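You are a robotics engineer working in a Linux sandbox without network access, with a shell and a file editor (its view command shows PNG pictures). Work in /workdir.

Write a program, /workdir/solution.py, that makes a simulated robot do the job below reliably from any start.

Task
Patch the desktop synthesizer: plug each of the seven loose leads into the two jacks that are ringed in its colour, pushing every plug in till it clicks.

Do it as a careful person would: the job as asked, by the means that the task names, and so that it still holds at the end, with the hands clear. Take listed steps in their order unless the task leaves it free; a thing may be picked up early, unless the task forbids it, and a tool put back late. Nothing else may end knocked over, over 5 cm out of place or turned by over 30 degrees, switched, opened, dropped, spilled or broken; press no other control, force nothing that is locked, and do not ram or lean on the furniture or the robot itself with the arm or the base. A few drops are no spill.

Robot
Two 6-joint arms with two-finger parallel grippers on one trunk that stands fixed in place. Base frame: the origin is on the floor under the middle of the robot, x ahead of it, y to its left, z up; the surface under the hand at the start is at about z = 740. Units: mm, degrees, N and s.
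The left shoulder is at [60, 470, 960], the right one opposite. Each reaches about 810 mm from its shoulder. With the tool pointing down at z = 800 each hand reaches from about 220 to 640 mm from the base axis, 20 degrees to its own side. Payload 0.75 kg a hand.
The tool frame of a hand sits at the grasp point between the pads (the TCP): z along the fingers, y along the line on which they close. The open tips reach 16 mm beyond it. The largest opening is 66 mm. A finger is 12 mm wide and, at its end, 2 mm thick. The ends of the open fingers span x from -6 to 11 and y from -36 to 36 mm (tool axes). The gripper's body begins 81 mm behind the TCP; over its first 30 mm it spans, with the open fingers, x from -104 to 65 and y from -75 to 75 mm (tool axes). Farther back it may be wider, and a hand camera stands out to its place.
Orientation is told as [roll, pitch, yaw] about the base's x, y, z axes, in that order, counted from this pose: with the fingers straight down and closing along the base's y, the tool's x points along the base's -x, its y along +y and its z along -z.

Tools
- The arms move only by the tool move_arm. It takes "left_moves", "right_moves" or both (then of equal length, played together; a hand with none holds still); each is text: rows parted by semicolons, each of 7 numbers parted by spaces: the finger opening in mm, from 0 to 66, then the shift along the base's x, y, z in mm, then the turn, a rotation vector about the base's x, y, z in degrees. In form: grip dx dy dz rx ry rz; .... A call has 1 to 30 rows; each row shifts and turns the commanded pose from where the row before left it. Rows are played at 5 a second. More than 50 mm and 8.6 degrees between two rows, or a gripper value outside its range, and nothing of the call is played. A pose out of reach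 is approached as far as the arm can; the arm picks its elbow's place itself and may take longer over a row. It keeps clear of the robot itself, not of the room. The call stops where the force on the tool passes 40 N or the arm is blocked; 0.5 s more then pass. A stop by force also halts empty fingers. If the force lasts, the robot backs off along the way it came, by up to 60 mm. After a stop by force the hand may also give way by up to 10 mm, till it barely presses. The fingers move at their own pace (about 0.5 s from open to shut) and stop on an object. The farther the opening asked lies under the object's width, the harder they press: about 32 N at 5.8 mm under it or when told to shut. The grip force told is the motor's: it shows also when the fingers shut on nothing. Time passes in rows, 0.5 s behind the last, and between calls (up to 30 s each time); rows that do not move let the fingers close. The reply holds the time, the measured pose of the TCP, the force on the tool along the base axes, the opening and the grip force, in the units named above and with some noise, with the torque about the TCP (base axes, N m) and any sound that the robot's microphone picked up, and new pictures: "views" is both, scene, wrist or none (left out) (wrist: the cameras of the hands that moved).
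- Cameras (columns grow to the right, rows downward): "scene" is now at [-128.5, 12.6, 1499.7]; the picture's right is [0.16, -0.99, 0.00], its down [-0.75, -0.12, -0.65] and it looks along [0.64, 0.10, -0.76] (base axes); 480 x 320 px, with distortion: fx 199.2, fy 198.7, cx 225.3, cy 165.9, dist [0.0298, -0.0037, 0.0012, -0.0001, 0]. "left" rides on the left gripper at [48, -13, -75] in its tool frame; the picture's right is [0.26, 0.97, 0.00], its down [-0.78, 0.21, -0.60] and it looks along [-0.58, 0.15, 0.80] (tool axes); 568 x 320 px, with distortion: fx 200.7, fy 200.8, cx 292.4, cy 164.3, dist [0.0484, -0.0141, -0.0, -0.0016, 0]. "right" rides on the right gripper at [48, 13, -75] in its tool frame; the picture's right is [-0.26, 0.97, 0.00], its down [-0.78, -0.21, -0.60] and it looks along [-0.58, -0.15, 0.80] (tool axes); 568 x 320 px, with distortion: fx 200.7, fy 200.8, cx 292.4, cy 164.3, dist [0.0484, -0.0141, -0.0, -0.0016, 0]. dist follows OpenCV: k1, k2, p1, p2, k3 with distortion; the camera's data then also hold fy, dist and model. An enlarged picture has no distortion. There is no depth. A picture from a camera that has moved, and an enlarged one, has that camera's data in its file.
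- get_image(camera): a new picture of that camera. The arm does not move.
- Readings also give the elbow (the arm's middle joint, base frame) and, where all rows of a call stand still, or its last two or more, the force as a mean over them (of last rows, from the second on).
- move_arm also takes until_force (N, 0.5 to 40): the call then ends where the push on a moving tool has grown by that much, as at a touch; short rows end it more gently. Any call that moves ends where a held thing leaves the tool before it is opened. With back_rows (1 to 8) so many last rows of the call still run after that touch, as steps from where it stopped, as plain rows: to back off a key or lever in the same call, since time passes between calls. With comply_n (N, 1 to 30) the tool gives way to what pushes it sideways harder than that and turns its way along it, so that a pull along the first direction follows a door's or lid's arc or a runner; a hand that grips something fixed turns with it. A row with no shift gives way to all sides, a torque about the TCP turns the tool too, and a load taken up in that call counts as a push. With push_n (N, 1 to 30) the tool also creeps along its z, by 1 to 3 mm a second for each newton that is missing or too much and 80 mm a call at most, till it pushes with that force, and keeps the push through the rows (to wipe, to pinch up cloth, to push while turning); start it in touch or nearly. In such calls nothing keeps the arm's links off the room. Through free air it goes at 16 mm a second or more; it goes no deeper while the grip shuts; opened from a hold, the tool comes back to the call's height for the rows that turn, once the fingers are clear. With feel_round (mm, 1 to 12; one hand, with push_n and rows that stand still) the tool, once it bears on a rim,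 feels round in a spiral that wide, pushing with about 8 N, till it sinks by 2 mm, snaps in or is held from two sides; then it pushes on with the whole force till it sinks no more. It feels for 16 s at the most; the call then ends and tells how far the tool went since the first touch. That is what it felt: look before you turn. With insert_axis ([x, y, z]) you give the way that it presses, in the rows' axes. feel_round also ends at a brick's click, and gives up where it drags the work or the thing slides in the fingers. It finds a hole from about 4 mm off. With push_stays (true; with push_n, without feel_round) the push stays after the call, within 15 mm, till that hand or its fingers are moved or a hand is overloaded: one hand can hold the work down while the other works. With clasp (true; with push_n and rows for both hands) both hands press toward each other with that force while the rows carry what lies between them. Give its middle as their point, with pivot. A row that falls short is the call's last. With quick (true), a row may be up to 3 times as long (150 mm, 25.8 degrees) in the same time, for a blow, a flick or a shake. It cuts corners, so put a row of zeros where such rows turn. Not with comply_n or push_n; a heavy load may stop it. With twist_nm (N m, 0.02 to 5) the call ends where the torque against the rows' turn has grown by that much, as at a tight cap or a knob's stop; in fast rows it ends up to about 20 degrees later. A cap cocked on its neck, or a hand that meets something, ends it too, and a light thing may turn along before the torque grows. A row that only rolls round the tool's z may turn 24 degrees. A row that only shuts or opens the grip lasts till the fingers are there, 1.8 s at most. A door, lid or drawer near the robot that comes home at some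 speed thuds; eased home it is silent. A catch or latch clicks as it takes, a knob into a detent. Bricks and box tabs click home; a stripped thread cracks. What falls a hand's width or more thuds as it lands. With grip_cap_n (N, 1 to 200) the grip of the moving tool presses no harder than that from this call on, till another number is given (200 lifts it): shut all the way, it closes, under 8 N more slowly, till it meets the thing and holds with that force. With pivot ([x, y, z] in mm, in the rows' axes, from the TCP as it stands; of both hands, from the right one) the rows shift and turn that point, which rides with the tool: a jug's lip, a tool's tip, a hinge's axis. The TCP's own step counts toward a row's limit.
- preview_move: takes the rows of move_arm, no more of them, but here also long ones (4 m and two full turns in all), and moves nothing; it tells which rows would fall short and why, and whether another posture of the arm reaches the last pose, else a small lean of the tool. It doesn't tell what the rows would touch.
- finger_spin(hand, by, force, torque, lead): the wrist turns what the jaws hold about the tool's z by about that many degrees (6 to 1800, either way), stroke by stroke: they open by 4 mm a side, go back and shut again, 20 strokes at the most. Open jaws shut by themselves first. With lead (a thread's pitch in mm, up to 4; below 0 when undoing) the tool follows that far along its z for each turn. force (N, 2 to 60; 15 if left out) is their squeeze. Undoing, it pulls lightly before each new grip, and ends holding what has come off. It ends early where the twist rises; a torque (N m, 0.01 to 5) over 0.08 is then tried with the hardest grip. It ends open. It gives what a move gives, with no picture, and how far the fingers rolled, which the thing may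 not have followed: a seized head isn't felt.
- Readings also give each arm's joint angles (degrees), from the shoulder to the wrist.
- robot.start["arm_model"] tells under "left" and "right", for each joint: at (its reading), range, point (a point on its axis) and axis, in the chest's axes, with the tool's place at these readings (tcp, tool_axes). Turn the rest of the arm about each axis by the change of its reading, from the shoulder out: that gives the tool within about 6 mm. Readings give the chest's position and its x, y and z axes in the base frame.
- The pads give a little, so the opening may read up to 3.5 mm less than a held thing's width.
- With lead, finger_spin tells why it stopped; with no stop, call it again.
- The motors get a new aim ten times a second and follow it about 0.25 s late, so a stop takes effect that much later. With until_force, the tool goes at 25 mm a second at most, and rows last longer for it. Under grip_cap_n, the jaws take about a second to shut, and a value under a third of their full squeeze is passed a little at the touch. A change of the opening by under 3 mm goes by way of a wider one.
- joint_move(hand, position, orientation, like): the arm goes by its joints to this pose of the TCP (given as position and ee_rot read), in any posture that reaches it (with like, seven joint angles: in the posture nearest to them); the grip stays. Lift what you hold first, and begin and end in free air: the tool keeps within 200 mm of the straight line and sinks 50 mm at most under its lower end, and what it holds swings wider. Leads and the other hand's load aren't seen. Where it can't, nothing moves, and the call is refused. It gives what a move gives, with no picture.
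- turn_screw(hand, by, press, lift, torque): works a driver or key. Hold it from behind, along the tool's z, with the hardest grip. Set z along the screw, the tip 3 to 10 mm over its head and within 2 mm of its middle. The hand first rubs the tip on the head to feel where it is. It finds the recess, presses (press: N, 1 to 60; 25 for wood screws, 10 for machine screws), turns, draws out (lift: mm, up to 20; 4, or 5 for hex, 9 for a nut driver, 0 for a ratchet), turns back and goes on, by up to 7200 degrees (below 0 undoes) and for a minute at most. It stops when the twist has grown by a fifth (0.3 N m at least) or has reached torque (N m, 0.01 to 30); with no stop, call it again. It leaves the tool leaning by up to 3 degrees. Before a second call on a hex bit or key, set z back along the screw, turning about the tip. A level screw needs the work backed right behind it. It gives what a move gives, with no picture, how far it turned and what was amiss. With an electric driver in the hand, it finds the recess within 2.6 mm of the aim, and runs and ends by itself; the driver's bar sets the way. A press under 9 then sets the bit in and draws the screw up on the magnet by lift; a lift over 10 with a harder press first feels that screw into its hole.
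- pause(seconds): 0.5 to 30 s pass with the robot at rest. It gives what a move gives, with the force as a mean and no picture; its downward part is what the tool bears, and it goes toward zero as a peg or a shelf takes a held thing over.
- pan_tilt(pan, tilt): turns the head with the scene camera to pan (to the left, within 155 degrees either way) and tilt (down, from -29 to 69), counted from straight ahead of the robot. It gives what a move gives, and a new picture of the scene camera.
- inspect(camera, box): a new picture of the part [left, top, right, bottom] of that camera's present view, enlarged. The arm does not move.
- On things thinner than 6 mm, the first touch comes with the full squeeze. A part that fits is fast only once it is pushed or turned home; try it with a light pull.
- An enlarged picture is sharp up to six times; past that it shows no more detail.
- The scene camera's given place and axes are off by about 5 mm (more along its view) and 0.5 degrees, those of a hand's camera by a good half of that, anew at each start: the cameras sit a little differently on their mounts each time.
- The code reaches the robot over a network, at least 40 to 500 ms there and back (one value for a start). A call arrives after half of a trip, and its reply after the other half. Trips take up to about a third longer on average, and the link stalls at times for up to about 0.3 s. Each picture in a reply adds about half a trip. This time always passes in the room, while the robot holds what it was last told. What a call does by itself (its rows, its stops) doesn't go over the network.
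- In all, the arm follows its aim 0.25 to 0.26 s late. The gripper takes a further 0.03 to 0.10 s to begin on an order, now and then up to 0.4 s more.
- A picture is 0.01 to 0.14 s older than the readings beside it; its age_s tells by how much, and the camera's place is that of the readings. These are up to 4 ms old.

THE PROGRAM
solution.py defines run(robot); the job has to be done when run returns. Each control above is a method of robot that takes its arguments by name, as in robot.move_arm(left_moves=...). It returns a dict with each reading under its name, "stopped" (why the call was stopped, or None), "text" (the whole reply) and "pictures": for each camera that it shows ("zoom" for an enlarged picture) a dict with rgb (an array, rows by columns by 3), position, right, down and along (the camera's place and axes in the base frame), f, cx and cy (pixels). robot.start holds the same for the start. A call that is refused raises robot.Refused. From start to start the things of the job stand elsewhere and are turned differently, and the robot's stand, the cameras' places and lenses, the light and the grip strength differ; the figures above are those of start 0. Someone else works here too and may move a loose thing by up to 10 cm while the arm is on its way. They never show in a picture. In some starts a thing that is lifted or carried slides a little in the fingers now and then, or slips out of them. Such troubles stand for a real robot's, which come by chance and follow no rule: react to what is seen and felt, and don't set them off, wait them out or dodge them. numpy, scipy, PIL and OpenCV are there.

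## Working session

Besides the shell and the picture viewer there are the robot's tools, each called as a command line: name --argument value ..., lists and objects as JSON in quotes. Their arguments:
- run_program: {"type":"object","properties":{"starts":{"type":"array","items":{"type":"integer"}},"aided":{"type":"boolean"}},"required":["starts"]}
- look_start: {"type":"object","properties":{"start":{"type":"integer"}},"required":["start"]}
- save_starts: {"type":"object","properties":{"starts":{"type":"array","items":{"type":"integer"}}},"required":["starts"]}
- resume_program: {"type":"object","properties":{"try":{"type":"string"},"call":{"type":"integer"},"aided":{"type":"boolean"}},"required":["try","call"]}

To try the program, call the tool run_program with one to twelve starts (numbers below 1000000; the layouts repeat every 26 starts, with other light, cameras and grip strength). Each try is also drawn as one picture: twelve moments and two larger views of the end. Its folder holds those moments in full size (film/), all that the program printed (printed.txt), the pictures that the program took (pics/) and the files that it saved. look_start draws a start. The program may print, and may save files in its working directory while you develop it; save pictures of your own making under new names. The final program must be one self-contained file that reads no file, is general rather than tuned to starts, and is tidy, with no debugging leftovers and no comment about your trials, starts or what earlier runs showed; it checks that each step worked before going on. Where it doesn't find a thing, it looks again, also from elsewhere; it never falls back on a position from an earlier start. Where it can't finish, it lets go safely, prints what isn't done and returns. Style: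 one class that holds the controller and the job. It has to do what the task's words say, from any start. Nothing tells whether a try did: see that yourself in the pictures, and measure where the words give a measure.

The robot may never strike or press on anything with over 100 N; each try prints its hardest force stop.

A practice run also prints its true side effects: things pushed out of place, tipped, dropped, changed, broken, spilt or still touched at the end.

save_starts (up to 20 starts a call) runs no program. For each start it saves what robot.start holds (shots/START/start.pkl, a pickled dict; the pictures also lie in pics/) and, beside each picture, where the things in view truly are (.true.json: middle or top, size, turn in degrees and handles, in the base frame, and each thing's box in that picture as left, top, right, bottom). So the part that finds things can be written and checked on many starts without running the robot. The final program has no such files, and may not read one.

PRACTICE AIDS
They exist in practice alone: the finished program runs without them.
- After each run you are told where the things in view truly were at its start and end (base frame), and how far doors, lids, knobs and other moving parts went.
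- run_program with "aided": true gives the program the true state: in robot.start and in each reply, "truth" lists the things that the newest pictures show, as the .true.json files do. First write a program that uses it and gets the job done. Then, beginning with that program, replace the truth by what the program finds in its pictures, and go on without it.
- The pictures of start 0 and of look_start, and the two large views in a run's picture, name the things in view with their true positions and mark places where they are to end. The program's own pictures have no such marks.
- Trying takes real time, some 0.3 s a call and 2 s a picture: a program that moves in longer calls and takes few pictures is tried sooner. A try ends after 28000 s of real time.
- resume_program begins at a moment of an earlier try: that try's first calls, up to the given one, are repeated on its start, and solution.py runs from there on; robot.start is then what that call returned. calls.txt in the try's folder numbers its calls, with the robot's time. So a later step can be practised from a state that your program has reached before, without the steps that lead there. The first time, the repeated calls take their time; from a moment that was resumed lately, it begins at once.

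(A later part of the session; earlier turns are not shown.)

```bash
cd /workdir && sed -n 1,400p src/d_job.py
```

```text
class Patcher:
    """Drives the two arms and plugs the leads into the synthesizer."""

    def __init__(self, robot):
        self.robot = robot
        self.state, self.poses = {}, {}
        self.take(robot.start)
        self.scene, self.lens = None, robot.start['pictures']
        self.aim = dict(self.poses)
        self.side = {hand: np.zeros(6) for hand in HANDS}
        self.gap = dict.fromkeys(HANDS, 66.)
        self.eye, self.cast = {}, {}
        self.sightings = {hand: np.c_[0.02 * np.eye(3), np.zeros(3)] for hand in HANDS}
        for hand in HANDS:
            if hand not in self.lens: continue  #D
            picture, (p, R) = self.lens[hand], self.poses[hand]
            self.eye[hand] = R.T @ camera_axes(picture), (picture['position'] - p) @ R
        self.panel, self.rings, self.palette = None, {}, {}
        self.seated, self.last_seen, self.ground = set(), {}, None
        self.socket, self.hole = None, None
        self.offset = {hand: np.zeros(3) for hand in HANDS}
        self.mishaps = []
        self.busy, self.held, self.facets, self.taken = None, None, None, None

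    # Moving.

    def take(self, reply):
        self.state.update(reply)
        for hand in HANDS:
            if hand + '_position' in reply:
                R = Rotation.from_euler('xyz', reply[hand + '_ee_rot'], degrees=True).as_matrix()
                self.poses[hand] = np.array(reply[hand + '_position'], float), R @ TOOL_DOWN
        return reply

    def call(self, tool, **arguments):
        return self.take(getattr(self.robot, tool)(**arguments))

    def joints(self, hand):
        return inverse(hand, *self.poses[hand])

    def neutral(self, hand):
        """The command under which the hand stays where it is without pushing."""
        q = self.joints(hand)
        return forward(hand, q + sag(q))

    def command(self, hand, poses, gap=None, touch=False):
        """Plays commanded poses as rows; a stop is a trouble unless a touch is expected."""
        self.gap[hand] = self.gap[hand] if gap is None else gap
        rows = []
        for p, R in poses:
            shift, spin = p - self.aim[hand][0], rotvec(R @ self.aim[hand][1].T)
            count = int(max(norm(shift) / 49.9, norm(spin) / 8.55)) + 1
            rows += [' '.join(f'{value:.4f}' for value in (self.gap[hand], *shift / count, *spin / count))] * count
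            self.aim[hand] = p, R
        for k in range(0, len(rows), 30):
            reply = self.call('move_arm', **{hand + '_moves': '; '.join(rows[k:k + 30])})
            if reply['stopped']:
                self.aim[hand] = self.neutral(hand)
                say('   STOP', reply['stopped'][:90])  #D
                if touch:
                    break
                raise Trouble(reply['stopped'])
        return reply

    def follow(self, hand, path, gap=None, speed=45., ease=1.67, trim=0., touch=False, tolerance=25.):
        """Follows a joint path, making up for the joints' sag and friction, and checks that the hand has got there."""
        poses, last = [], path[0]
        for q in paced(hand, path, speed, ease):
            moving = abs(q - last) > 0.03
            self.side[hand], last = np.where(moving, np.sign(q - last), self.side[hand]), np.where(moving, q, last)
            poses.append(forward(hand, q + sag(q) + self.side[hand] * FRICTION + trim))
        reply = self.command(hand, poses, gap, touch)
        say('    miss', self.poses[hand][0] - forward(hand, path[-1])[0], self.joints(hand), self.state[hand + '_ft_force'])  #D
        if norm(self.poses[hand][0] - forward(hand, path[-1])[0]) > tolerance:
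            say('TEXT', reply['text'][:300].replace('\n', ' | '))  #D
            self.aim[hand] = self.neutral(hand)
            raise Trouble('the hand is held back')

    def trim(self, hand):
        """By how much more than foreseen the joints trail their command; true while the hand is free."""
        q = self.joints(hand)
        return np.clip(wrap(inverse(hand, *self.aim[hand]) - q - sag(q) - self.side[hand] * FRICTION), -TRIM, TRIM)

    def line(self, hand, p, R=None, **options):
        """Moves the tool straight to a pose."""
        start, axes = self.poses[hand]
        t = np.linspace(0, 1, 25)[:, None]
        spin = np.zeros(3) if R is None else rotvec(R @ axes.T)
        path = inverse(hand, start + (p - start) * t, rotmat(spin * t) @ axes)
        self.follow(hand, np.unwrap(path, period=360, axis=0), **options)

    def press(self, hand, p, R, force, trim, rows=5):
        """Eases the tool to a pose while a force builds up at the held plug's tip."""
        q = inverse(hand, p, R)
        places, axes = forward(hand, q + np.vstack([np.zeros(6), 0.01 * np.eye(6)]))
        tips = places + axes @ (self.held[1] + TIP * self.held[0][:, 0])
        torques = np.degrees(tips[1:] - tips[0]) / 10 @ force
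        self.side[hand] = np.where(abs(torques) > STIFFNESS * np.radians(FRICTION) / 2, np.sign(torques), self.side[hand])
        goal = q + sag(q) + self.side[hand] * FRICTION + trim + np.degrees(torques / STIFFNESS)
        path = np.linspace(inverse(hand, *self.aim[hand]), goal, rows + 1)[1:]
        return self.command(hand, zip(*forward(hand, path)))

    def carry(self, hand, stations, wrist, **options):
        """Takes the held plug's middle through stations while the wrist turns; each station has its share of that turn."""
        (p, R), now = self.poses[hand], self.joints(hand)[3:]
        knots = np.array([[*p + R @ self.held[1], 0]] + [[*point, share] for point, share in stations])
        dense = np.vstack([np.linspace(a, b, 20) for a, b in zip(knots, knots[1:])])
        self.follow(hand, steer(hand, self.held[1], dense[:, :3], now + (wrist - now) * dense[:, 3:]), **options)

    def swing(self, hand, p, R):
        """Goes by the joints to a pose in free air."""
        q = inverse(hand, p, R)
        try:
            reply = self.call('joint_move', hand=hand, position=p.tolist(), like=np.insert(q * JOINT_SIGNS[hand], 2, 0).tolist(),
                              orientation=Rotation.from_matrix(R @ TOOL_DOWN).as_euler('xyz', degrees=True).tolist())
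        except self.robot.Refused:
            now, t = self.joints(hand), np.linspace(0, 1, 40)[:, None]
            start = self.poses[hand][0]
            say('REFUSED')  #D
            return self.follow(hand, steer(hand, np.zeros(3), start + (p - start) * t, now[3:] + (q - now)[3:] * t))
        self.aim[hand] = self.neutral(hand) if reply['stopped'] else (p, R)
        if reply['stopped']:
            raise Trouble(reply['stopped'])

    def park(self, hand):
        self.swing(hand, np.array([360., SHOULDER[hand][1], 1040.]), tool_axes(0., 10., 0.))

    def grip(self, hand, gap):
        """Sets the fingers with the arm at ease; a stop by force halts them, so they get a second go."""
        for _ in range(2):
            if not self.command(hand, [self.neutral(hand)] * 2, gap, touch=True)['stopped']:
                break

    def withdraw(self):
        """The hand at work lets go, backs out along its fingers, rises and parks."""
        hand, self.held = self.busy, None
        if hand:
            if self.gap[hand] < 17:
                self.grip(hand, 17.)
            (p, R), wrist = self.poses[hand], self.joints(hand)[3:]
            if p[2] < 890:
                back = p + unit(UP - R[:, 2]) * 60
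                path = np.vstack([np.linspace(p, back, 10), np.linspace(back, [*back[:2], 980.], 10)])
                self.follow(hand, steer(hand, np.zeros(3), path, np.tile(wrist, (20, 1))), speed=35.)
            self.park(hand)
        self.busy = None

    # Seeing.

    def enlarge(self, camera, corner, size):
        box = np.r_[corner, corner + size].astype(int).tolist()
        return dict(self.robot.inspect(camera=camera, box=box)['pictures']['zoom'])

    def zoom(self, hand, points):
        """An enlarged picture of these points from a hand's camera."""
        (p, R), (axes, eye) = self.poses[hand], self.eye[hand]
        lens = self.lens[hand]
        size, uv = np.array(lens['rgb'].shape[1::-1]), pixels(lens, ((points - p) @ R - eye) @ axes)
        half = size * np.clip((np.ptp(uv, axis=0) / size).max(), 0.2, 0.98) / 2
        picture = self.enlarge(hand, np.clip((uv.min(0) + uv.max(0)) / 2, half, size - half) - half, 2 * half)
        R = camera_axes(picture) @ axes.T
        self.poses[hand] = picture['position'] - R @ eye, R
        return picture

    def mount(self, hand):
        """How far the hand's camera sits from its given place, in tool axes."""
        return np.linalg.solve(self.sightings[hand][:, :3], self.sightings[hand][:, 3])

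    def sight_fingers(self, hand, picture):
        """Learns about the camera's mount from where the open fingertips show."""
        p, R = self.poses[hand]
        for finger in finger_points(self.gap[hand]):
            ray = sight_finger(picture, p + finger[:12] @ R.T)
            if ray is not None:
                across = np.eye(3) - np.outer(ray @ R, ray @ R)
                self.sightings[hand] += np.c_[across, across @ (finger[2] - (picture['position'] - p) @ R)]

    def calibrate(self, hand):
        """Looks at the hand's own fingertips, half open and nearly shut."""
        for gap in (50., 20.):
            self.grip(hand, gap)
            p, R = self.poses[hand]
            self.sight_fingers(hand, self.zoom(hand, p + finger_points(gap + 28)[:, 2] @ R.T))
        say('mount', hand, self.mount(hand))  #D

    def placed(self, hand, picture):
        return {**picture, 'position': picture['position'] + self.poses[hand][1] @ self.mount(hand)}

    def fingers(self, hand, sections):
        """Corners of the fingers' outer sections, the finger on the camera's side first."""
        p, R = self.poses[hand]
        points = finger_points(self.state[hand + '_finger_gap'])[:, :4 * sections]
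        return p + points[::-1 if self.eye[hand][1][1] > 0 else 1] @ R.T

    def colours(self, hand):
        return {name: colour * self.cast[hand] for name, colour in self.palette.items()}

    def survey(self, low, high):
        """Enlarged pictures from the head that cover a part of the table."""
        uv = project(self.scene, np.array([[x, y, TABLE] for x in (low[0], high[0]) for y in (low[1], high[1])]))
        size, tile = np.array(self.scene['rgb'].shape[1::-1]), np.array([96, 64])
        first, last = np.clip(uv.min(0), 0, size - tile), np.clip(uv.max(0) - tile, 0, size - tile)
        counts = np.ceil(np.maximum(last - first, 0) / (tile - 3)).astype(int) + 1
        corners = itertools.product(*(np.linspace(a, b, n) if n > 1 else [(a + b) / 2] for a, b, n in zip(first, last, counts)))
        return [self.enlarge('scene', corner, tile) for corner in corners]

    def jack(self, index, panel=None):
        axes, origin = panel or self.panel
        return origin + JACKS[index] @ axes.T

    def front_zone(self):
        return np.maximum(self.panel[1][:2] - [260, 380], WORKSPACE[0]), self.panel[1][:2] + [90, 380]

    def read_panel(self):
        """Finds the synthesizer and the colours of its rings; tells whether each colour has two."""
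        self.panel = find_grid([self.scene])
        self.panel = find_grid(pictures := self.survey(*self.front_zone()))
        colours = np.median(plan_view(pictures, self.jack(slice(None))[:, None] + circle(8.5, 24)), 1)
        hues, saturations, values = hsv(colours / np.maximum(colours[colours.min(1).argmax()], 1))
        self.rings = {jack: 'white' if saturations[jack] < 0.25 else min(HUES, key=lambda name: abs(wrap(hues[jack] - HUES[name])))
                      for jack in range(len(JACKS)) if values[jack] > 0.4}
        self.palette = {name: colours[self.jacks_of(name)].mean(0) for name in set(self.rings.values())}
        x, y = self.panel[1][:2]
        self.palette['table'] = np.median(plan_view(pictures, plan_grid((x - 125, y - 300), (x - 75, y + 300), 4., TABLE)), (0, 1))
        for hand in HANDS:
            self.cast[hand] = table_colour(self.lens[hand]['rgb'], self.palette['table']) / self.palette['table']
        say('panel', self.panel[1], bearing(self.panel[0][:, 0]), self.rings)  #D
        return all(len(self.jacks_of(name)) == 2 for name in LEADS)

    def track_panel(self):
        """Renews the synthesizer's pose, as it slides easily, and checks that no plug has come out again.
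        Gives pictures of it and of the table in front."""
        for reach in (5., 45.):
            low, high = self.front_zone()
            pictures, pivot = self.survey(low, high + [2 * reach, 0]), self.panel[1]
            picture, spread = overhead(pictures, pivot, 150 + 2.5 * reach), np.array([reach, reach, 0.01, 0.01, 0.01, reach / 4])
            maps = ring_maps(picture['rgb'], self.palette)
            panel = seek_rings(picture, maps, self.rings, self.panel, pivot, spread)
            panel, count = fit_rings(picture, maps, self.rings, panel, pivot, spread)
            say('  track', panel[1] - pivot, rotvec(panel[0] @ self.panel[0].T), count)  #D
            if count > 120:
                self.panel = panel
                say('  EMPTY', [jack for jack in self.seated if hole_shows(pictures, self.jack(jack))])  #D
                self.seated = {jack for jack in self.seated if not hole_shows(pictures, self.jack(jack))}
                break
        return pictures

    def read_ground(self, pictures):
        """Maps where these pictures show the table bare."""
        P = plan_grid(*WORKSPACE, 2., TABLE + 4)
        view = plan_view(pictures, P)
        wood = table_colour(view, self.palette['table'])
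        likeness = np.degrees(np.arccos(np.clip(unit(view) @ unit(wood), -1, 1)))
        self.ground = P, (ramp(likeness, 6, 4) * ramp(norm(view) / norm(wood), 0.55, 0.7)).astype(np.float32)

    def jacks_of(self, name):
        return [jack for jack, ring in self.rings.items() if ring == name]

    def open_jacks(self, name):
        return [jack for jack in self.jacks_of(name) if jack not in self.seated]

    def plausible(self, name, middle, eye):
        """Whether a loose plug of this lead can lie here: not behind the synthesizer's outline, and within its cable's reach."""
        axes, origin = self.panel
        u, v, _ = (middle + (eye - middle) * (origin[2] - middle[2]) / (eye[2] - middle[2]) - origin) @ axes
        return not (-49 < u < 100 and abs(v) < 150) and all(
            norm(middle - self.jack(jack)) < 350 for jack in self.seated.intersection(self.jacks_of(name)))

    def loose_plugs(self, pictures, zone, name, palette=None, least_score=0.5):
        """The lead's plugs that lie on this part of the table."""
        P = plan_grid(*zone, 1., TABLE + PLUG_RADIUS)
        found = [candidate for candidate in find_plugs(lead_map(plan_view(pictures, P), palette or self.palette, name), P)
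                 if self.plausible(name, candidate[1], pictures[0]['position'])]
        say('  seen', name, [(round(s, 2), m.round(), round(yaw)) for s, m, yaw in found])  #D
        return [Plug(middle, yaw) for score, middle, yaw in found if score > least_score][:len(self.open_jacks(name))]

    def scan(self, name):
        """Looks for a lead's plugs with the hands' cameras, from several places above the table."""
        for hand, (x, y) in itertools.product(HANDS, ((280., 220.), (430., 330.))):
            self.busy = hand
            self.swing(hand, np.array([x, np.copysign(y, SHOULDER[hand][1]), 950.]), TOOL_DOWN)
            self.grip(hand, 66.)
            size = np.array(self.lens[hand]['rgb'].shape[1::-1]) // 2
            pictures = [self.placed(hand, self.enlarge(hand, size * corner, size)) for corner in np.ndindex(2, 2)]
            draw_plan(pictures, *WORKSPACE)  #D
            self.withdraw()
            if plugs := self.loose_plugs(pictures, WORKSPACE, name, self.colours(hand)):
                return [Plug(plug.middle - self.offset[hand], plug.yaw) for plug in plugs]

    def find_lead(self, name, doubt):
        """The lead's loose plugs: looked for where they were last seen or before the synthesizer, then on the whole table,
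        then, and also in doubt, from elsewhere."""
        doubt = doubt or (PEEK and name == 'white' and name in self.last_seen)  #D
        pictures, zone = self.track_panel(), self.front_zone()
        draw_plan(pictures, *zone)  #D
        if name in self.last_seen:
            zone = np.clip(self.last_seen.pop(name)[:2] + [[-95, -150], [95, 150]], *WORKSPACE)
            pictures += self.survey(*zone)
        plugs = self.loose_plugs(pictures, zone, name)
        if len(plugs) < len(self.open_jacks(name)):
            pictures = self.survey(*WORKSPACE)
            plugs = self.loose_plugs(pictures, WORKSPACE, name)
        self.read_ground(pictures)
        if doubt or not plugs:
            plugs = self.scan(name) or plugs or self.loose_plugs(pictures, WORKSPACE, name, least_score=0.33)
        return plugs

    def spot_plug(self, hand, name, plug, grasp, reach):
        """The lying plug as the hand's camera sees it, within reach of where it is expected, and the grasp that takes it
        with the least turn of the hand."""
        (p, R), facing = self.poses[hand], plug.yaw + grasp[3]
        picture = self.zoom(hand, np.vstack([plug.middle + circle(reach + 32, 8), p + finger_points(self.gap[hand] + 28)[:, 2] @ R.T]))
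        note('spot', picture=picture, hand=hand, name=name, plug=tuple(plug), reach=reach, pose=(p, R), gap=self.gap[hand], mount=self.mount(hand), palette=self.colours(hand))  #D
        self.sight_fingers(hand, picture)
        picture = self.placed(hand, picture)
        self.cast[hand] = table_colour(picture['rgb'], self.colours(hand)['table']) / self.palette['table']
        maps = lead_map(picture['rgb'], self.colours(hand), name)
        if reach > 10:
            P = plan_grid(plug.middle - reach - 45, plug.middle + reach + 45, 1., plug.middle[2])
            found = [Plug(middle, yaw) for _, middle, yaw in find_plugs(sample(maps, project(picture, P)), P)
                     if norm(middle - plug.middle) < reach and abs(wrap(yaw - plug.yaw)) < 30]
            if not found:
                draw(picture, plug.middle, lying(plug.yaw))  #D
                raise Trouble('the plug is not where it was seen')
            plug = min(found, key=lambda other: norm(other.middle - plug.middle))
        shown = finger_mask(picture, self.fingers(hand, 4))
        axes, middle, agreement = fit_plug(picture, maps[..., 0], shown, lying(plug.yaw), plug.middle, (6, 6, 8, 12, 5))
        say('   spot', middle, bearing(axes[:, 0]), 'pitch', -np.degrees(axes[2, 0]), 'agree', agreement, 'mount', self.mount(hand))  #D
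        draw(picture, middle, axes)  #D
        if agreement < 0.35:
            raise Trouble('the plug does not show clearly')
        if reach <= 10:
            count, facets, exact = match_plug(picture, maps[..., 2], shown, lying(bearing(axes[:, 0])), middle, 12)
            say('   exact', (exact - middle) @ axes, 'pitch', -np.degrees(facets[2, 0]), 'count', round(count))  #D
            if count > 30:
                axes, middle = facets, exact
        yaw, skew = bearing(axes[:, 0]), max(abs(grasp[3]), 8)
        return Plug(middle, yaw), np.r_[grasp[:3], np.clip(wrap(facing - yaw), -skew, skew)]

    def spot_held(self, hand, name, picture):
        """Measures where the plug sits between the fingers; an earlier measure stands unless the picture shows a slip."""
        p, R = self.poses[hand]
        axes, middle = R @ self.held[0], p + R @ self.held[1]
        maps, shown = lead_map(picture['rgb'], self.colours(hand), name), finger_mask(picture, self.fingers(hand, 3)[:1])
        note('held', picture=picture, hand=hand, name=name, pose=(p, R), held=self.held, facets=self.facets, gap=self.state[hand + '_finger_gap'], palettes=[self.colours(hand)])  #D
        pale, pitch, needed = maps[..., 2], 12, 36
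        if self.facets is not None:
            pale, pitch = 0 * pale, 4
            needed = max(needed, 14 + gauge_plug(picture, pale, shown, R @ self.facets, middle, (0.4, 0.2, 0.2, 0.5, 0.5, 4))[0])
        _, rough, _ = fit_plug(picture, maps[..., 0], shown, axes, middle, (5, 2, 2, 5, 2))
        count, facets, middle = match_plug(picture, pale, shown, axes, rough, pitch)
        shift = ((middle - p) @ R - self.held[1]) @ self.held[0]
        say('   held', shift, 'pitch', -np.degrees(facets[:, 0] @ axes[:, 2]), 'count', round(count), 'needed', round(needed), 'angle', np.degrees(np.arccos(facets[:, 0] @ R[:, 2])), 'SLIP' * int(count > needed and self.facets is not None))  #D
        if count > needed and (abs(shift) < [12, 4, 6]).all():
            up = unit(np.cross(facets[:, 0], axes[:, 1]))
            self.held = R.T @ np.c_[facets[:, 0], np.cross(up, facets[:, 0]), up], (middle - p) @ R
            self.facets = R.T @ facets
        if self.facets is not None:  #D
            draw_edges(picture, p + R @ self.held[1], R @ self.facets)  #D

    def spot_panel(self, hand, jack, panel, spread):
        """The panel's pose as the hand's camera sees it, and the picture, which also shows what is over the jack."""
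        pivot = self.jack(jack, panel)
        picture = self.zoom(hand, np.vstack([pivot + circle(45 + 2.5 * spread[0], 8), pivot + UP * (62 + spread[0])]))
        picture = self.placed(hand, picture)
        note('panel', picture=picture, hand=hand, jack=jack, panel=panel, spread=spread, palette=self.colours(hand), seated=set(self.seated), rings=self.rings)  #D
        maps = ring_maps(picture['rgb'], self.colours(hand))
        spread = np.repeat(spread, 3)
        panel = seek_rings(picture, maps, self.rings, panel, pivot, spread)
        panel, count = fit_rings(picture, maps, self.rings, panel, pivot, spread)
        say('   panel', hand, self.jack(jack, panel) - pivot, rotvec(panel[0] @ self.panel[0].T), 'count', count)  #D
        draw_rings(picture, panel)  #D
        if count < 40:
            raise Trouble('the rings do not show clearly')
        return panel, picture

    # Planning.

    def obstacles(self, reach=0.):
        """Boxes to keep clear of. Beside the synthesizer, what stands farther out than it and than this reach is taken to be tall."""
        x, y, _ = self.panel[1]
        boxes = [(*self.panel, (-49, -155, -PANEL_HEIGHT), (79, 155, 0)), (*self.panel, (52, -140, 0), (72, 140, 20)),
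                 (np.eye(3), 0, (-500, -900, 0), (STAND_FRONT, 900, STAND_TOP))]
        boxes += [(np.eye(3), 0, (max(x + 20, reach), y + side - 350, 0), (1200, y + side + 350, TABLE + 190)) for side in (-570, 570)]
        return boxes + [(*self.panel, JACKS[jack] - [5, 5, 0], JACKS[jack] + [5, 5, FRONT - TAIL - 2]) for jack in self.seated]

    def costs(self, hand, p, R, gap, boxes):
        """Costs of tool poses; those near an earlier mishap cost more, so that a failed step is tried another way."""
        return pose_cost(hand, p, R, gap, boxes) + sum(
            1.5 * np.exp(-(norm(p - place) / 100) ** 2 - ((R - axes) ** 2).sum((-1, -2)) / 0.4) for place, axes in self.mishaps)

    def grasp_costs(self, hand, plug, grasps, boxes):
        lean, skew = abs(grasps[..., 2]), abs(grasps[..., 3])
        return self.costs(hand, *grasp_pose(plug, grasps), 24., boxes) + lean * (12 + skew) / 720 + (skew / 30) ** 2

    def pick_costs(self, hand, plug):
        """Costs of taking a plug with each grasp; the hand's camera should look down on it, and the table beside it be bare."""
        R = tool_axes(0., GRASPS[..., 0], GRASPS[..., 1], GRASPS[..., 2])
```

```bash
cd /workdir && sed -n 400,800p src/d_job.py
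```

```text
        R = tool_axes(0., GRASPS[..., 0], GRASPS[..., 1], GRASPS[..., 2])
        sight = (R @ unit(grip_point(R) - self.eye[hand][1])[..., None])[..., 0]
        beside = plug.middle + patch(range(-20, 16, 3), (-15, -12, 12, 15)) @ turn(2, plug.yaw).T
        return (self.grasp_costs(hand, plug, GRASPS, self.obstacles(plug.middle[0] + 65)) + 8 * self.clutter(beside, 1).mean()
                + excess(np.degrees(np.arccos(-sight[..., 2])), 25, 20))

    def jack_costs(self, hand, held, jack):
        """Costs of seating a plug in this jack, for each azimuth of the fingers on the panel."""
        p, R = tool_pose(held, self.jack(jack) + UP * FRONT, self.panel[0] @ standing(AZIMUTHS))
        q = inverse(hand, p, R)
        lever = np.cross(R[:, :, 2], UP)[:, None] @ (turn(2, q[:, 0]) @ turn(1, q[:, 1] + q[:, 2]))[:, :, 2:]
        sight = (p + R @ self.eye[hand][1] - self.jack(jack))[:, None, :2] * np.linspace(0.25, 0.8, 12)[:, None]
        hidden = sum(ramp(norm(sight - (self.jack(other) - self.jack(jack))[:2]).min(1), 15, 6) for other in self.seated)
        return self.costs(hand, p, R, 14., self.obstacles(1000.)) + 2 * lever.ravel() ** 2 + 0.5 * hidden

    def clutter(self, points, blur):
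        """The share of the table round these points that is not bare."""
        P, bare = self.ground
        bare = cv2.GaussianBlur(bare, (0, 0), blur / 2, borderType=cv2.BORDER_CONSTANT)
        return 1 - sample(bare, (points - P[0, 0])[..., 1::-1] / 2)

    def places(self):
        """Bare places before the synthesizer where a plug can be set down, and their costs."""
        u, v, turns = np.array(list(itertools.product(range(-40, -180, -15), range(-300, 301, 25), range(-165, 181, 15)))).T
        middles = self.panel[1] + np.c_[u, v, np.full(len(u), PLUG_RADIUS - PANEL_HEIGHT)] @ self.panel[0].T
        yaws = turns + bearing(self.panel[0][:, 0])
        footprint = middles[:, None] + patch(np.arange(-24, 25, 6), np.arange(-15, 16, 5)) @ np.swapaxes(turn(2, yaws), 1, 2)
        costs = 3 * ramp(self.clutter(footprint, 2).mean(1), 0.02, 0.25) + 4 * self.clutter(middles, 22)
        return Plug(middles[costs < 4], yaws[costs < 4]), costs[costs < 4]

    def tether_costs(self, plug, places, mate, length):
        """Costs of moving a plug to these places while the other end of its cable stays where it is."""
        away = (places.middle - mate)[:, :2]
        return (excess(norm(away), length, 20) + excess(130, norm(away), 50) + (wrap(bearing(away) - places.yaw) / 80) ** 2
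                + (norm(places.middle - plug.middle) / 200) ** 2 + (wrap(places.yaw - plug.yaw) / 150) ** 2)

    def trail_costs(self, plug, jack):
        """Costs of a plug lying here while its mate goes into the jack: it should be in reach, and point away from it."""
        away = (plug.middle - self.jack(jack))[..., :2]
        return excess(norm(away), SLACK, 35) + ramp((away * heading(plug.yaw)[..., :2]).sum(-1), 120, -20) ** 2

    def hang_costs(self, hand, plug, places, jack):
        """Costs of lifting a whole lead and laying it out behind these places."""
        first, last = (places.middle - span * heading(places.yaw) for span in (HANG_SPAN + 35, LAID_SPAN))
        return (0.4 + 4 * self.clutter(first, 25) + 8 * self.clutter(last, 25) + self.trail_costs(Plug(last, places.yaw + 180), jack)
                + (norm(first - plug.middle) / 700) ** 2 + excess(norm((first - SHOULDER[hand])[:, :2]), 560, 120))

    def detour(self, hand, plug, picking, places, hang, seating, passing):
        """The best plan that sets a plug down at one of these places on its way; seating and passing are the costs from there
        on if the hand shifts its grip and plugs it in, and if it lets go."""
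        best = picking.reshape(*picking.shape[:2], -1).argmin(2)[..., None, None]
        grasps = np.take_along_axis(GRASPS.reshape(*picking.shape[:2], -1, 4), best, 2)
        before, after = inverse(hand, *grasp_pose(plug, grasps)), inverse(hand, *grasp_pose(places, GRASPS[..., 0, :]))
        laying = self.grasp_costs(hand, places, GRASPS[..., 0, :], self.obstacles())
        jumps = abs(np.diff(after, axis=1, prepend=after[:, :1])).max(-1) > 120
        shifting = np.maximum.accumulate(np.where(jumps | (GRASPS[..., 0, 1] == 0), np.inf, laying), 1) + seating
        over = (places.middle - HANG_SPAN * heading(places.yaw)) * [1, 1, 0] + HANG_HEIGHT * UP
        reach = strain(steer(hand, np.array([4., 0., 12.]), over[:, None, None, None], after[..., 3:]))
        travel = (abs(after - before)[..., 3:].max(-1) / 180) ** 2
        moving = np.where(hang, reach + 0.3 * travel, travel) + picking.min((2, 3))[..., None]
        costs = moving + np.minimum(shifting, laying + passing)
        k, *grasp = index = least(costs)
        WHY[costs[index]] = f"pick {picking.min((2, 3))[grasp[0], grasp[1]]:.1f} reach {np.where(hang, reach, 0)[index]:.1f} travel {travel[index]:.1f} lay {laying[index]:.1f} turn {laying[(k, slice(0, grasp[0] + 1), *grasp[1:])].max():.1f} {WHY['base'](k)}"  #D
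        return (costs[index], grasps[grasp[0], grasp[1], 0], shifting[index] < (laying + passing)[index],
                Plug(places.middle[k], places.yaw[k]), GRASPS[(*grasp, 0)], hang.ravel()[k])

    def plans(self, name, plugs):
        """Ways to go on with a lead: straight to a jack, or by way of a place before the synthesizer."""
        jacks = self.open_jacks(name)
        places, bareness = self.places()
        ready = {hand: self.grasp_costs(hand, places, GRASPS[0, 0, :, 0], self.obstacles()[:5]).min(1) for hand in HANDS}
        able = {hand: strain(inverse(hand, *grasp_pose(places, GRASPS[1::3, :, 0, 0]))).min((1, 2)) for hand in HANDS}
        picking = {(hand, k): self.pick_costs(hand, plug) for hand in HANDS for k, plug in enumerate(plugs)}
        for jack in jacks:
            seating = {hand: np.array([self.jack_costs(hand, holding(tilt, 180.), jack).min() + (40 - tilt) / 30
                                       for tilt in GRASPS[:2, 0, 0, 0, 0]]) + 0.8 * (JACKS[jack, 0] < 0) for hand in HANDS}
            passing = 1.5 + np.min([ready[hand] + seating[hand][0] for hand in HANDS], 0)
            for (hand, k), costs in picking.items():
                plug, moving, trailing = plugs[k], np.full((2, len(bareness)), np.inf), np.inf
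                if len(jacks) == 1:
                    mate, = set(self.jacks_of(name)) - {jack}
                    moving[0], trailing = self.tether_costs(plug, places, self.jack(mate), 170), 0
                else:
                    moving[1] = self.hang_costs(hand, plug, places, jack)
                if len(plugs) == 2:
                    mate = plugs[1 - k]
                    trailing = self.trail_costs(mate, jack)
                    if mate.middle[0] < self.panel[1][0] - 60:
                        moving[0] = self.tether_costs(plug, places, mate.middle, 250) + trailing
                direct = costs[:2, 0] + seating[hand][:, None, None] + trailing
                WHY[direct.min()] = f"pick {costs[:2, 0][least(direct)]:.1f} trail {trailing:.1f} seat {seating[hand]}"  #D
                yield Plan(direct.min(), hand, plug, GRASPS[:2, 0][least(direct)], jack)
                base = 0.5 + bareness + moving.min(0)
                rough = base + np.minimum(ready[hand] + seating[hand][0], able[hand] + passing) + costs.min()
                ranked = np.argsort(rough)[:np.sum(rough < rough.min(initial=np.inf) + 5)]
                chosen = np.array([k for yaw in set(places.yaw) for k in ranked[places.yaw[ranked] == yaw][:24:2]], int)
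                if len(chosen):
                    column = chosen[:, None, None, None]
                    WHY['base'] = lambda k: f"bare {bareness[chosen[k]]:.1f} move {moving.min(0)[chosen[k]]:.1f} pass {passing[chosen[k]]:.1f} seat {seating[hand][0]:.1f}"  #D
                    cost, grasp, keep, *way = self.detour(hand, plug, costs, Plug(places.middle[chosen], places.yaw[chosen]),
                                                          moving.argmin(0)[column], (base + seating[hand][0])[column],
                                                          (base + passing)[column])
                    yield Plan(cost, hand, plug, grasp, jack if keep else None, *way)

    # The job.

    def pick(self, hand, name, plug, grasp):
        """Takes a lying plug. The fingers come down shut, so that no cable gets between them, and open for each look."""
        self.busy, seen, wide = hand, plug, 0.45 * abs(grasp[3])
        plug = Plug(plug.middle + self.offset[hand], plug.yaw)
        p, R = self.backed(hand, plug, grasp, 110)
        self.swing(hand, *forward(hand, steer(hand, np.zeros(3), np.r_[p[:2], 1000.], inverse(hand, p, R)[3:])))
        for distance, gap, reach, speed in ((65, 44., 36., 45.), (24, 26 + wide, 6., 15.)):
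            self.line(hand, *self.backed(hand, plug, grasp, distance), gap=1., speed=speed, tolerance=15.)
            self.grip(hand, gap)
            plug, grasp = self.spot_plug(hand, name, plug, grasp, reach)
        say('   offset', plug.middle - seen.middle)  #D
        self.offset[hand] += np.clip(plug.middle - seen.middle - self.offset[hand], -15, 15) / 2
        self.seize(hand, plug, grasp, 19 + wide)

    def backed(self, hand, plug, grasp, distance):
        """The pose of a grasp, drawn back along the line on which the hand's camera sees the plug."""
        p, R = grasp_pose(plug, grasp)
        return p - distance * R @ unit(grip_point(R) - self.eye[hand][1] - self.mount(hand)), R

    def seize(self, hand, plug, grasp, gap):
        """Brings the open fingers down on the table round the plug and shuts them."""
        self.line(hand, *self.backed(hand, plug, grasp, -1.5), gap=gap, speed=9., touch=True, tolerance=14.)
        p, R = self.neutral(hand)
        if self.command(hand, [(p - UP, R)] * 3, 0., touch=True)['stopped']:
            self.grip(hand, 0.)
        say('   gap', self.state[hand + '_finger_gap'])  #D
        self.held, self.facets = holding(*grasp[:2]), None
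        self.taken = Plug(plug.middle, plug.yaw + grasp[3]), np.r_[grasp[:3], 0]
        self.check_hold(hand)

    def gauge_hold(self, hand, name):
        """Measures how a plug that has just been taken sits; where it does not show well, again a little higher up."""
        for _ in range(2):
            p, R = self.poses[hand]
            around = p + (self.held[1] + patch((-20, 38), (-10, 10)) @ self.held[0].T) @ R.T
            self.spot_held(hand, name, self.placed(hand, self.zoom(hand, around)))
            if self.facets is not None:
                break
            self.line(hand, p + 25 * UP, speed=20.)

    def check_hold(self, hand):
        if not 7.5 < self.state[hand + '_finger_gap'] < 13:
            self.held = None
            raise Trouble('the fingers do not hold the plug')

    def lay_out(self, hand, name, place, wrist):
        """Lifts the whole lead, lets the held plug's mate down behind the place and draws the cable out taut toward it.
        Does so again, farther from the table's edge, till the mate shows lying well."""
        way, arc = heading(place.yaw), np.radians(np.arange(0, 91, 15))
        for shift in (0, 20, 40):
            p, R = self.poses[hand]
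            start, below = p + R @ self.held[1], place.middle - HANG_SPAN * way + shift * AHEAD
            self.carry(hand, [(np.r_[start[:2], HANG_HEIGHT], 0)], wrist, speed=20., ease=4.)
            peek('lifted')  #D
            self.carry(hand, [(np.r_[below[:2], HANG_HEIGHT], 1)], wrist, speed=28., ease=5.5, tolerance=35.)
            self.check_hold(hand)
            peek('over'); peek('over'); peek('over')  #D
            self.carry(hand, [(below + (place.middle - below) * np.sin(a) + (30 + 290 * np.cos(a)) * UP, 0) for a in arc],
                       wrist, speed=22.)
            self.check_hold(hand)
            zone = np.clip((place.middle - LAID_SPAN * way)[:2] + [[-100, -110], [100, 110]], *WORKSPACE)
            pictures = self.survey(*zone)
            draw_plan(pictures, *zone)  #D
            for mate in self.loose_plugs(pictures, zone, name):
                cost = min(self.pick_costs(other, mate).min() for other in HANDS) + 10 * self.clutter(mate.middle[None], 15)[0]
                say('   MATE', shift, (mate.middle - place.middle + LAID_SPAN * way + self.offset[hand]) @ turn(2, place.yaw), wrap(mate.yaw - place.yaw + 180), 'cost', cost)  #D
                if cost < 9:
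                    return

    def move_over(self, hand, place, wrist):
        """Takes the held plug to just above a place on the table."""
        p, R = self.poses[hand]
        start = p + R @ self.held[1]
        level = start[2] + 60
        self.carry(hand, [(np.r_[start[:2], level], 0), (np.r_[place.middle[:2], level], 1), (place.middle + UP * 30, 1)],
                   wrist, speed=30.)
        self.check_hold(hand)

    def set_down(self, hand, name, place, grasp, hang=False):
        """Sets the held plug on the table; with hang, the whole lead is laid out anew behind it."""
        p, R = grasp_pose(place, grasp)
        wrist = inverse(hand, p + UP * 30, R)[3:]
        if hang:
            self.lay_out(hand, name, place, wrist)
        else:
            self.move_over(hand, place, wrist)
        for height in (4, -3, -10):
            self.line(hand, p + height * UP, R, speed=12., touch=True, tolerance=18.)
            if self.poses[hand][0][2] > p[2] + height + 2:
                break

    def shift_grip(self, hand, name, place, grasp):
        """Tilts the fingers into the grasp for plugging in; the plug lies on the table and stays caged between them."""
        p, R = self.poses[hand]
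        plug = Plug(np.r_[(p + R @ self.held[1])[:2], (p + R @ grip_point(R))[2]], place.yaw)
        self.grip(hand, 16.)
        self.held, grasps = None, np.linspace(grasp, np.r_[GRASPS[0, 0, 0, 0, 0], grasp[1:]], 16)
        path = inverse(hand, *grasp_pose(Plug(plug.middle + 3 * UP, plug.yaw), grasps))
        self.follow(hand, np.vstack([self.joints(hand), path]), speed=15., tolerance=12.)
        self.seize(hand, *self.spot_plug(hand, name, plug, grasps[-1], 8.), 16.)

    def tip(self, hand):
        """Where the held plug's tip is."""
        p, R = self.poses[hand]
        return p + R @ (self.held[1] + TIP * self.held[0][:, 0])

    def sight_jack(self, hand, jack, spread):
        """Renews the hand's own idea of the jack: its hole's place and its axes. Gives the picture."""
        self.socket, picture = self.spot_panel(hand, jack, self.socket, spread)
        offset = (self.jack(jack, self.socket) - self.tip(hand)) @ self.socket[0]
        self.hole = self.tip(hand) + self.panel[0] @ offset
        self.socket = self.socket[0], self.hole - self.socket[0] @ JACKS[jack]
        say('   tip', -offset, 'slant', np.degrees(np.arccos(-self.poses[hand][1] @ self.held[0][:, 0] @ self.socket[0][:, 2])))  #D
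        return picture

    def depth(self, hand):
        return self.hole[2] - self.tip(hand)[2]

    def push(self, hand, trim):
        """Pushes the held plug down harder and harder for as long as its pin is in the hole, and home once it has clicked.
        Tells whether it has."""
        (p, R), tip, clicked = self.poses[hand], self.tip(hand), False
        for force, angle in PUSHES:
            rock, sunk = rotmat(R[:, 1] * angle * (not clicked)), tip[2] - self.tip(hand)[2]
            pivot = np.r_[tip[:2], self.hole[2] + sunk]
            reply = self.press(hand, pivot + rock @ (p - pivot) - (sunk + 2.5) * UP, rock @ R, -force * UP, trim, rows=3)
            say('   push', force, angle, (self.tip(hand) - self.hole) @ self.panel[0], self.state[hand + '_ft_force'])  #D
            if clicked or (force > 10 and self.depth(hand) < 3.5):
                break
            clicked = 'snap' in str(reply.get('heard'))
        return clicked

    def plug_in(self, hand, name, jack):
        """Stands the held plug over the jack, glides its tip into the hole and pushes it in till it clicks."""
        def hover(offset):
            return tool_pose(self.held, self.hole + offset - TIP * axes[:, 0], axes)

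        self.gauge_hold(hand, name)
        azimuth = AZIMUTHS[self.jack_costs(hand, self.held, jack).argmin()]
        self.socket = self.panel[0], self.panel[1] + self.offset[hand]
        self.hole, axes = self.jack(jack, self.socket), self.panel[0] @ standing(azimuth)
        radial = bearing(self.hole - SHOULDER[hand])
        oblique = wrap(bearing(-axes[:, 2]) - radial)
        glide = UP - 0.9 * heading(radial + np.copysign(np.clip(abs(oblique), 25, 65), oblique))
        p, R = self.poses[hand]
        start, goal = p + R @ self.held[1], self.hole + (42 + TIP) * UP + 65 * axes[:, 2]
        self.carry(hand, [(start + UP * 30, 0), (start + (goal - start) * [0.15, 0.15, 1], 0.1), (goal, 1)],
                   inverse(hand, *hover(36 * glide))[3:], speed=35., tolerance=18.)
        self.check_hold(hand)
        self.sight_jack(hand, jack, (10., 2.5))
        axes, across, aside = self.socket[0] @ standing(azimuth), unit(np.cross(UP, glide)), np.zeros(3)
        misses, drifts, jams = [], [0.], 0
        say('   azimuth', azimuth, 'oblique', oblique, 'glide', glide)  #D
        self.line(hand, *hover(36 * glide), speed=20., tolerance=14.)
        while len(misses) < 6 and jams < 2:
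            self.line(hand, *hover(14 * glide), speed=20., tolerance=14.)
            self.line(hand, *hover(9 * glide), tolerance=10.)
            self.check_hold(hand)
            self.spot_held(hand, name, self.sight_jack(hand, jack, (3., 1.)))
            for height in (5, 2, -1.5):
                trim = self.trim(hand)
                self.line(hand, *hover(aside + (height + 0.8) * glide - 0.8 * UP), trim=trim)
            if self.push(hand, trim):
                self.seated.add(jack)
                return
            picture = self.sight_jack(hand, jack, (2.5, 1.))
            depth = self.depth(hand)
            if depth < 6:  # the tip rests beside the hole, which tells how far along the line of sight it truly is
                sight = unit(self.tip(hand) - picture['position'])
                slide = np.clip(depth / (sight @ self.socket[0][:, 2]), -3, 3) * sight
                drifts.append((self.tip(hand) - self.hole - aside) @ across)
                self.held = self.held[0], self.held[1] + slide @ self.poses[hand][1]
                misses = [miss + slide for miss in misses] + [self.tip(hand) - self.hole]
                aside = likeliest_hole(misses) - np.clip(np.mean(drifts), -2, 2) * across
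                say('   MISS slide', slide @ sight, 'at', misses[-1], 'next', aside)  #D
            else:
                jams += 1
                say('   JAM', depth)  #D
            p, R = self.poses[hand]
            self.line(hand, p + UP * (depth + 10), R, speed=8.)
        raise Trouble('the plug has not clicked in')

    def advance(self, name, doubt):
        """Does the next step for a lead: plugs in one end, or lays the lead where the other hand can do so."""
        plugs = self.find_lead(name, doubt)
        if not plugs:
            raise Trouble('no loose plug is to be seen')
        plan = min(self.plans(name, plugs), key=lambda plan: plan.cost, default=Plan(np.inf))
        show(plan)  #D
        if not np.isfinite(plan.cost):
            raise Trouble('no hand can take its plug')
        hand = plan.hand
        self.pick(hand, name, plan.plug, plan.grasp)
        if plan.place:
            place = Plug(plan.place.middle + self.offset[hand], plan.place.yaw)
            self.set_down(hand, name, place, plan.laying, plan.hang)
            if plan.jack is not None:
                self.shift_grip(hand, name, place, plan.laying)
        if plan.jack is not None:
            self.plug_in(hand, name, plan.jack)
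        self.withdraw()

    def recover(self, name):
        """After a trouble: notes where it happened, puts a held plug back where it was taken, and withdraws."""
        hand = self.busy
        if hand:
            self.mishaps.append(self.poses[hand])
            self.aim[hand] = self.neutral(hand)
            with contextlib.suppress(Trouble):
                if self.held:
                    self.check_hold(hand)
                    self.set_down(hand, name, *self.taken)
            for _ in range(3):
                with contextlib.suppress(Trouble):
                    return self.withdraw()

    def order(self):
        """The leads in the order of work: first what lies before the synthesizer, then from the back row of jacks to the
        front row and from the inner jacks to the outer ones."""
        pictures = self.survey(*WORKSPACE)
        found = {name: self.loose_plugs(pictures, WORKSPACE, name) for name in LEADS}
        self.last_seen = {name: np.mean([plug.middle for plug in plugs], 0) for name, plugs in found.items() if plugs}

        def rank(name):
            aside, jacks = abs(self.last_seen.get(name, np.full(3, np.inf))[1] - self.panel[1][1]), JACKS[self.jacks_of(name)]
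            return aside > 160, -jacks[:, 0].sum(), abs(jacks[:, 1]).max(), aside

        return sorted(found, key=rank)

    def connect(self, name):
        """Works on a lead till both its plugs are in, or it has had too many setbacks."""
        self.mishaps, setbacks = [], 0
        for _ in range(8):
            if not self.open_jacks(name) or setbacks == 4:
                break
            keep(self, name)  #D
            try:
                self.advance(name, doubt=setbacks == 2)
            except (Trouble, self.robot.Refused) as trouble:
                print(f'{name} lead: {trouble}')
                setbacks += 1
                self.recover(name)

    def prepare(self):
        """Parks the hands and looks for the synthesizer, with the head turned otherwise where it does not show well."""
        for hand in HANDS:
            self.park(hand)
            self.calibrate(hand)
        for pan, tilt in ((0, 52), (-8, 46), (8, 57)):
            self.scene = self.call('pan_tilt', pan=pan, tilt=tilt)['pictures']['scene']
            if restore(self): return  #D
            if self.read_panel():
                return
        raise Trouble('its ringed jacks are not to be seen')

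    def run(self):
        try:
            self.prepare()
        except (Trouble, self.robot.Refused) as trouble:
            print(f'The synthesizer is not patched: {trouble}')
            return
        names = self.order()
        names = self.names = self.__dict__.get('names') or names  #D
        names = names[:LIMIT]  #D
        for _ in range(2):
            for name in names:
                self.connect(name)
            keep(self, 'pass')  #D
            pictures = self.track_panel()
            draw_plan(pictures, *self.front_zone())  #D
            names = [name for name in names if self.open_jacks(name)]
            if not names:
                break
        keep(self, 'end')  #D
        print(f"Not fully plugged in: {', '.join(names)}" if names else 'All seven leads are plugged in.')


def run(robot):
    robot = Counted(robot)  #D
    Patcher(robot).run()
    finish()  #D
```

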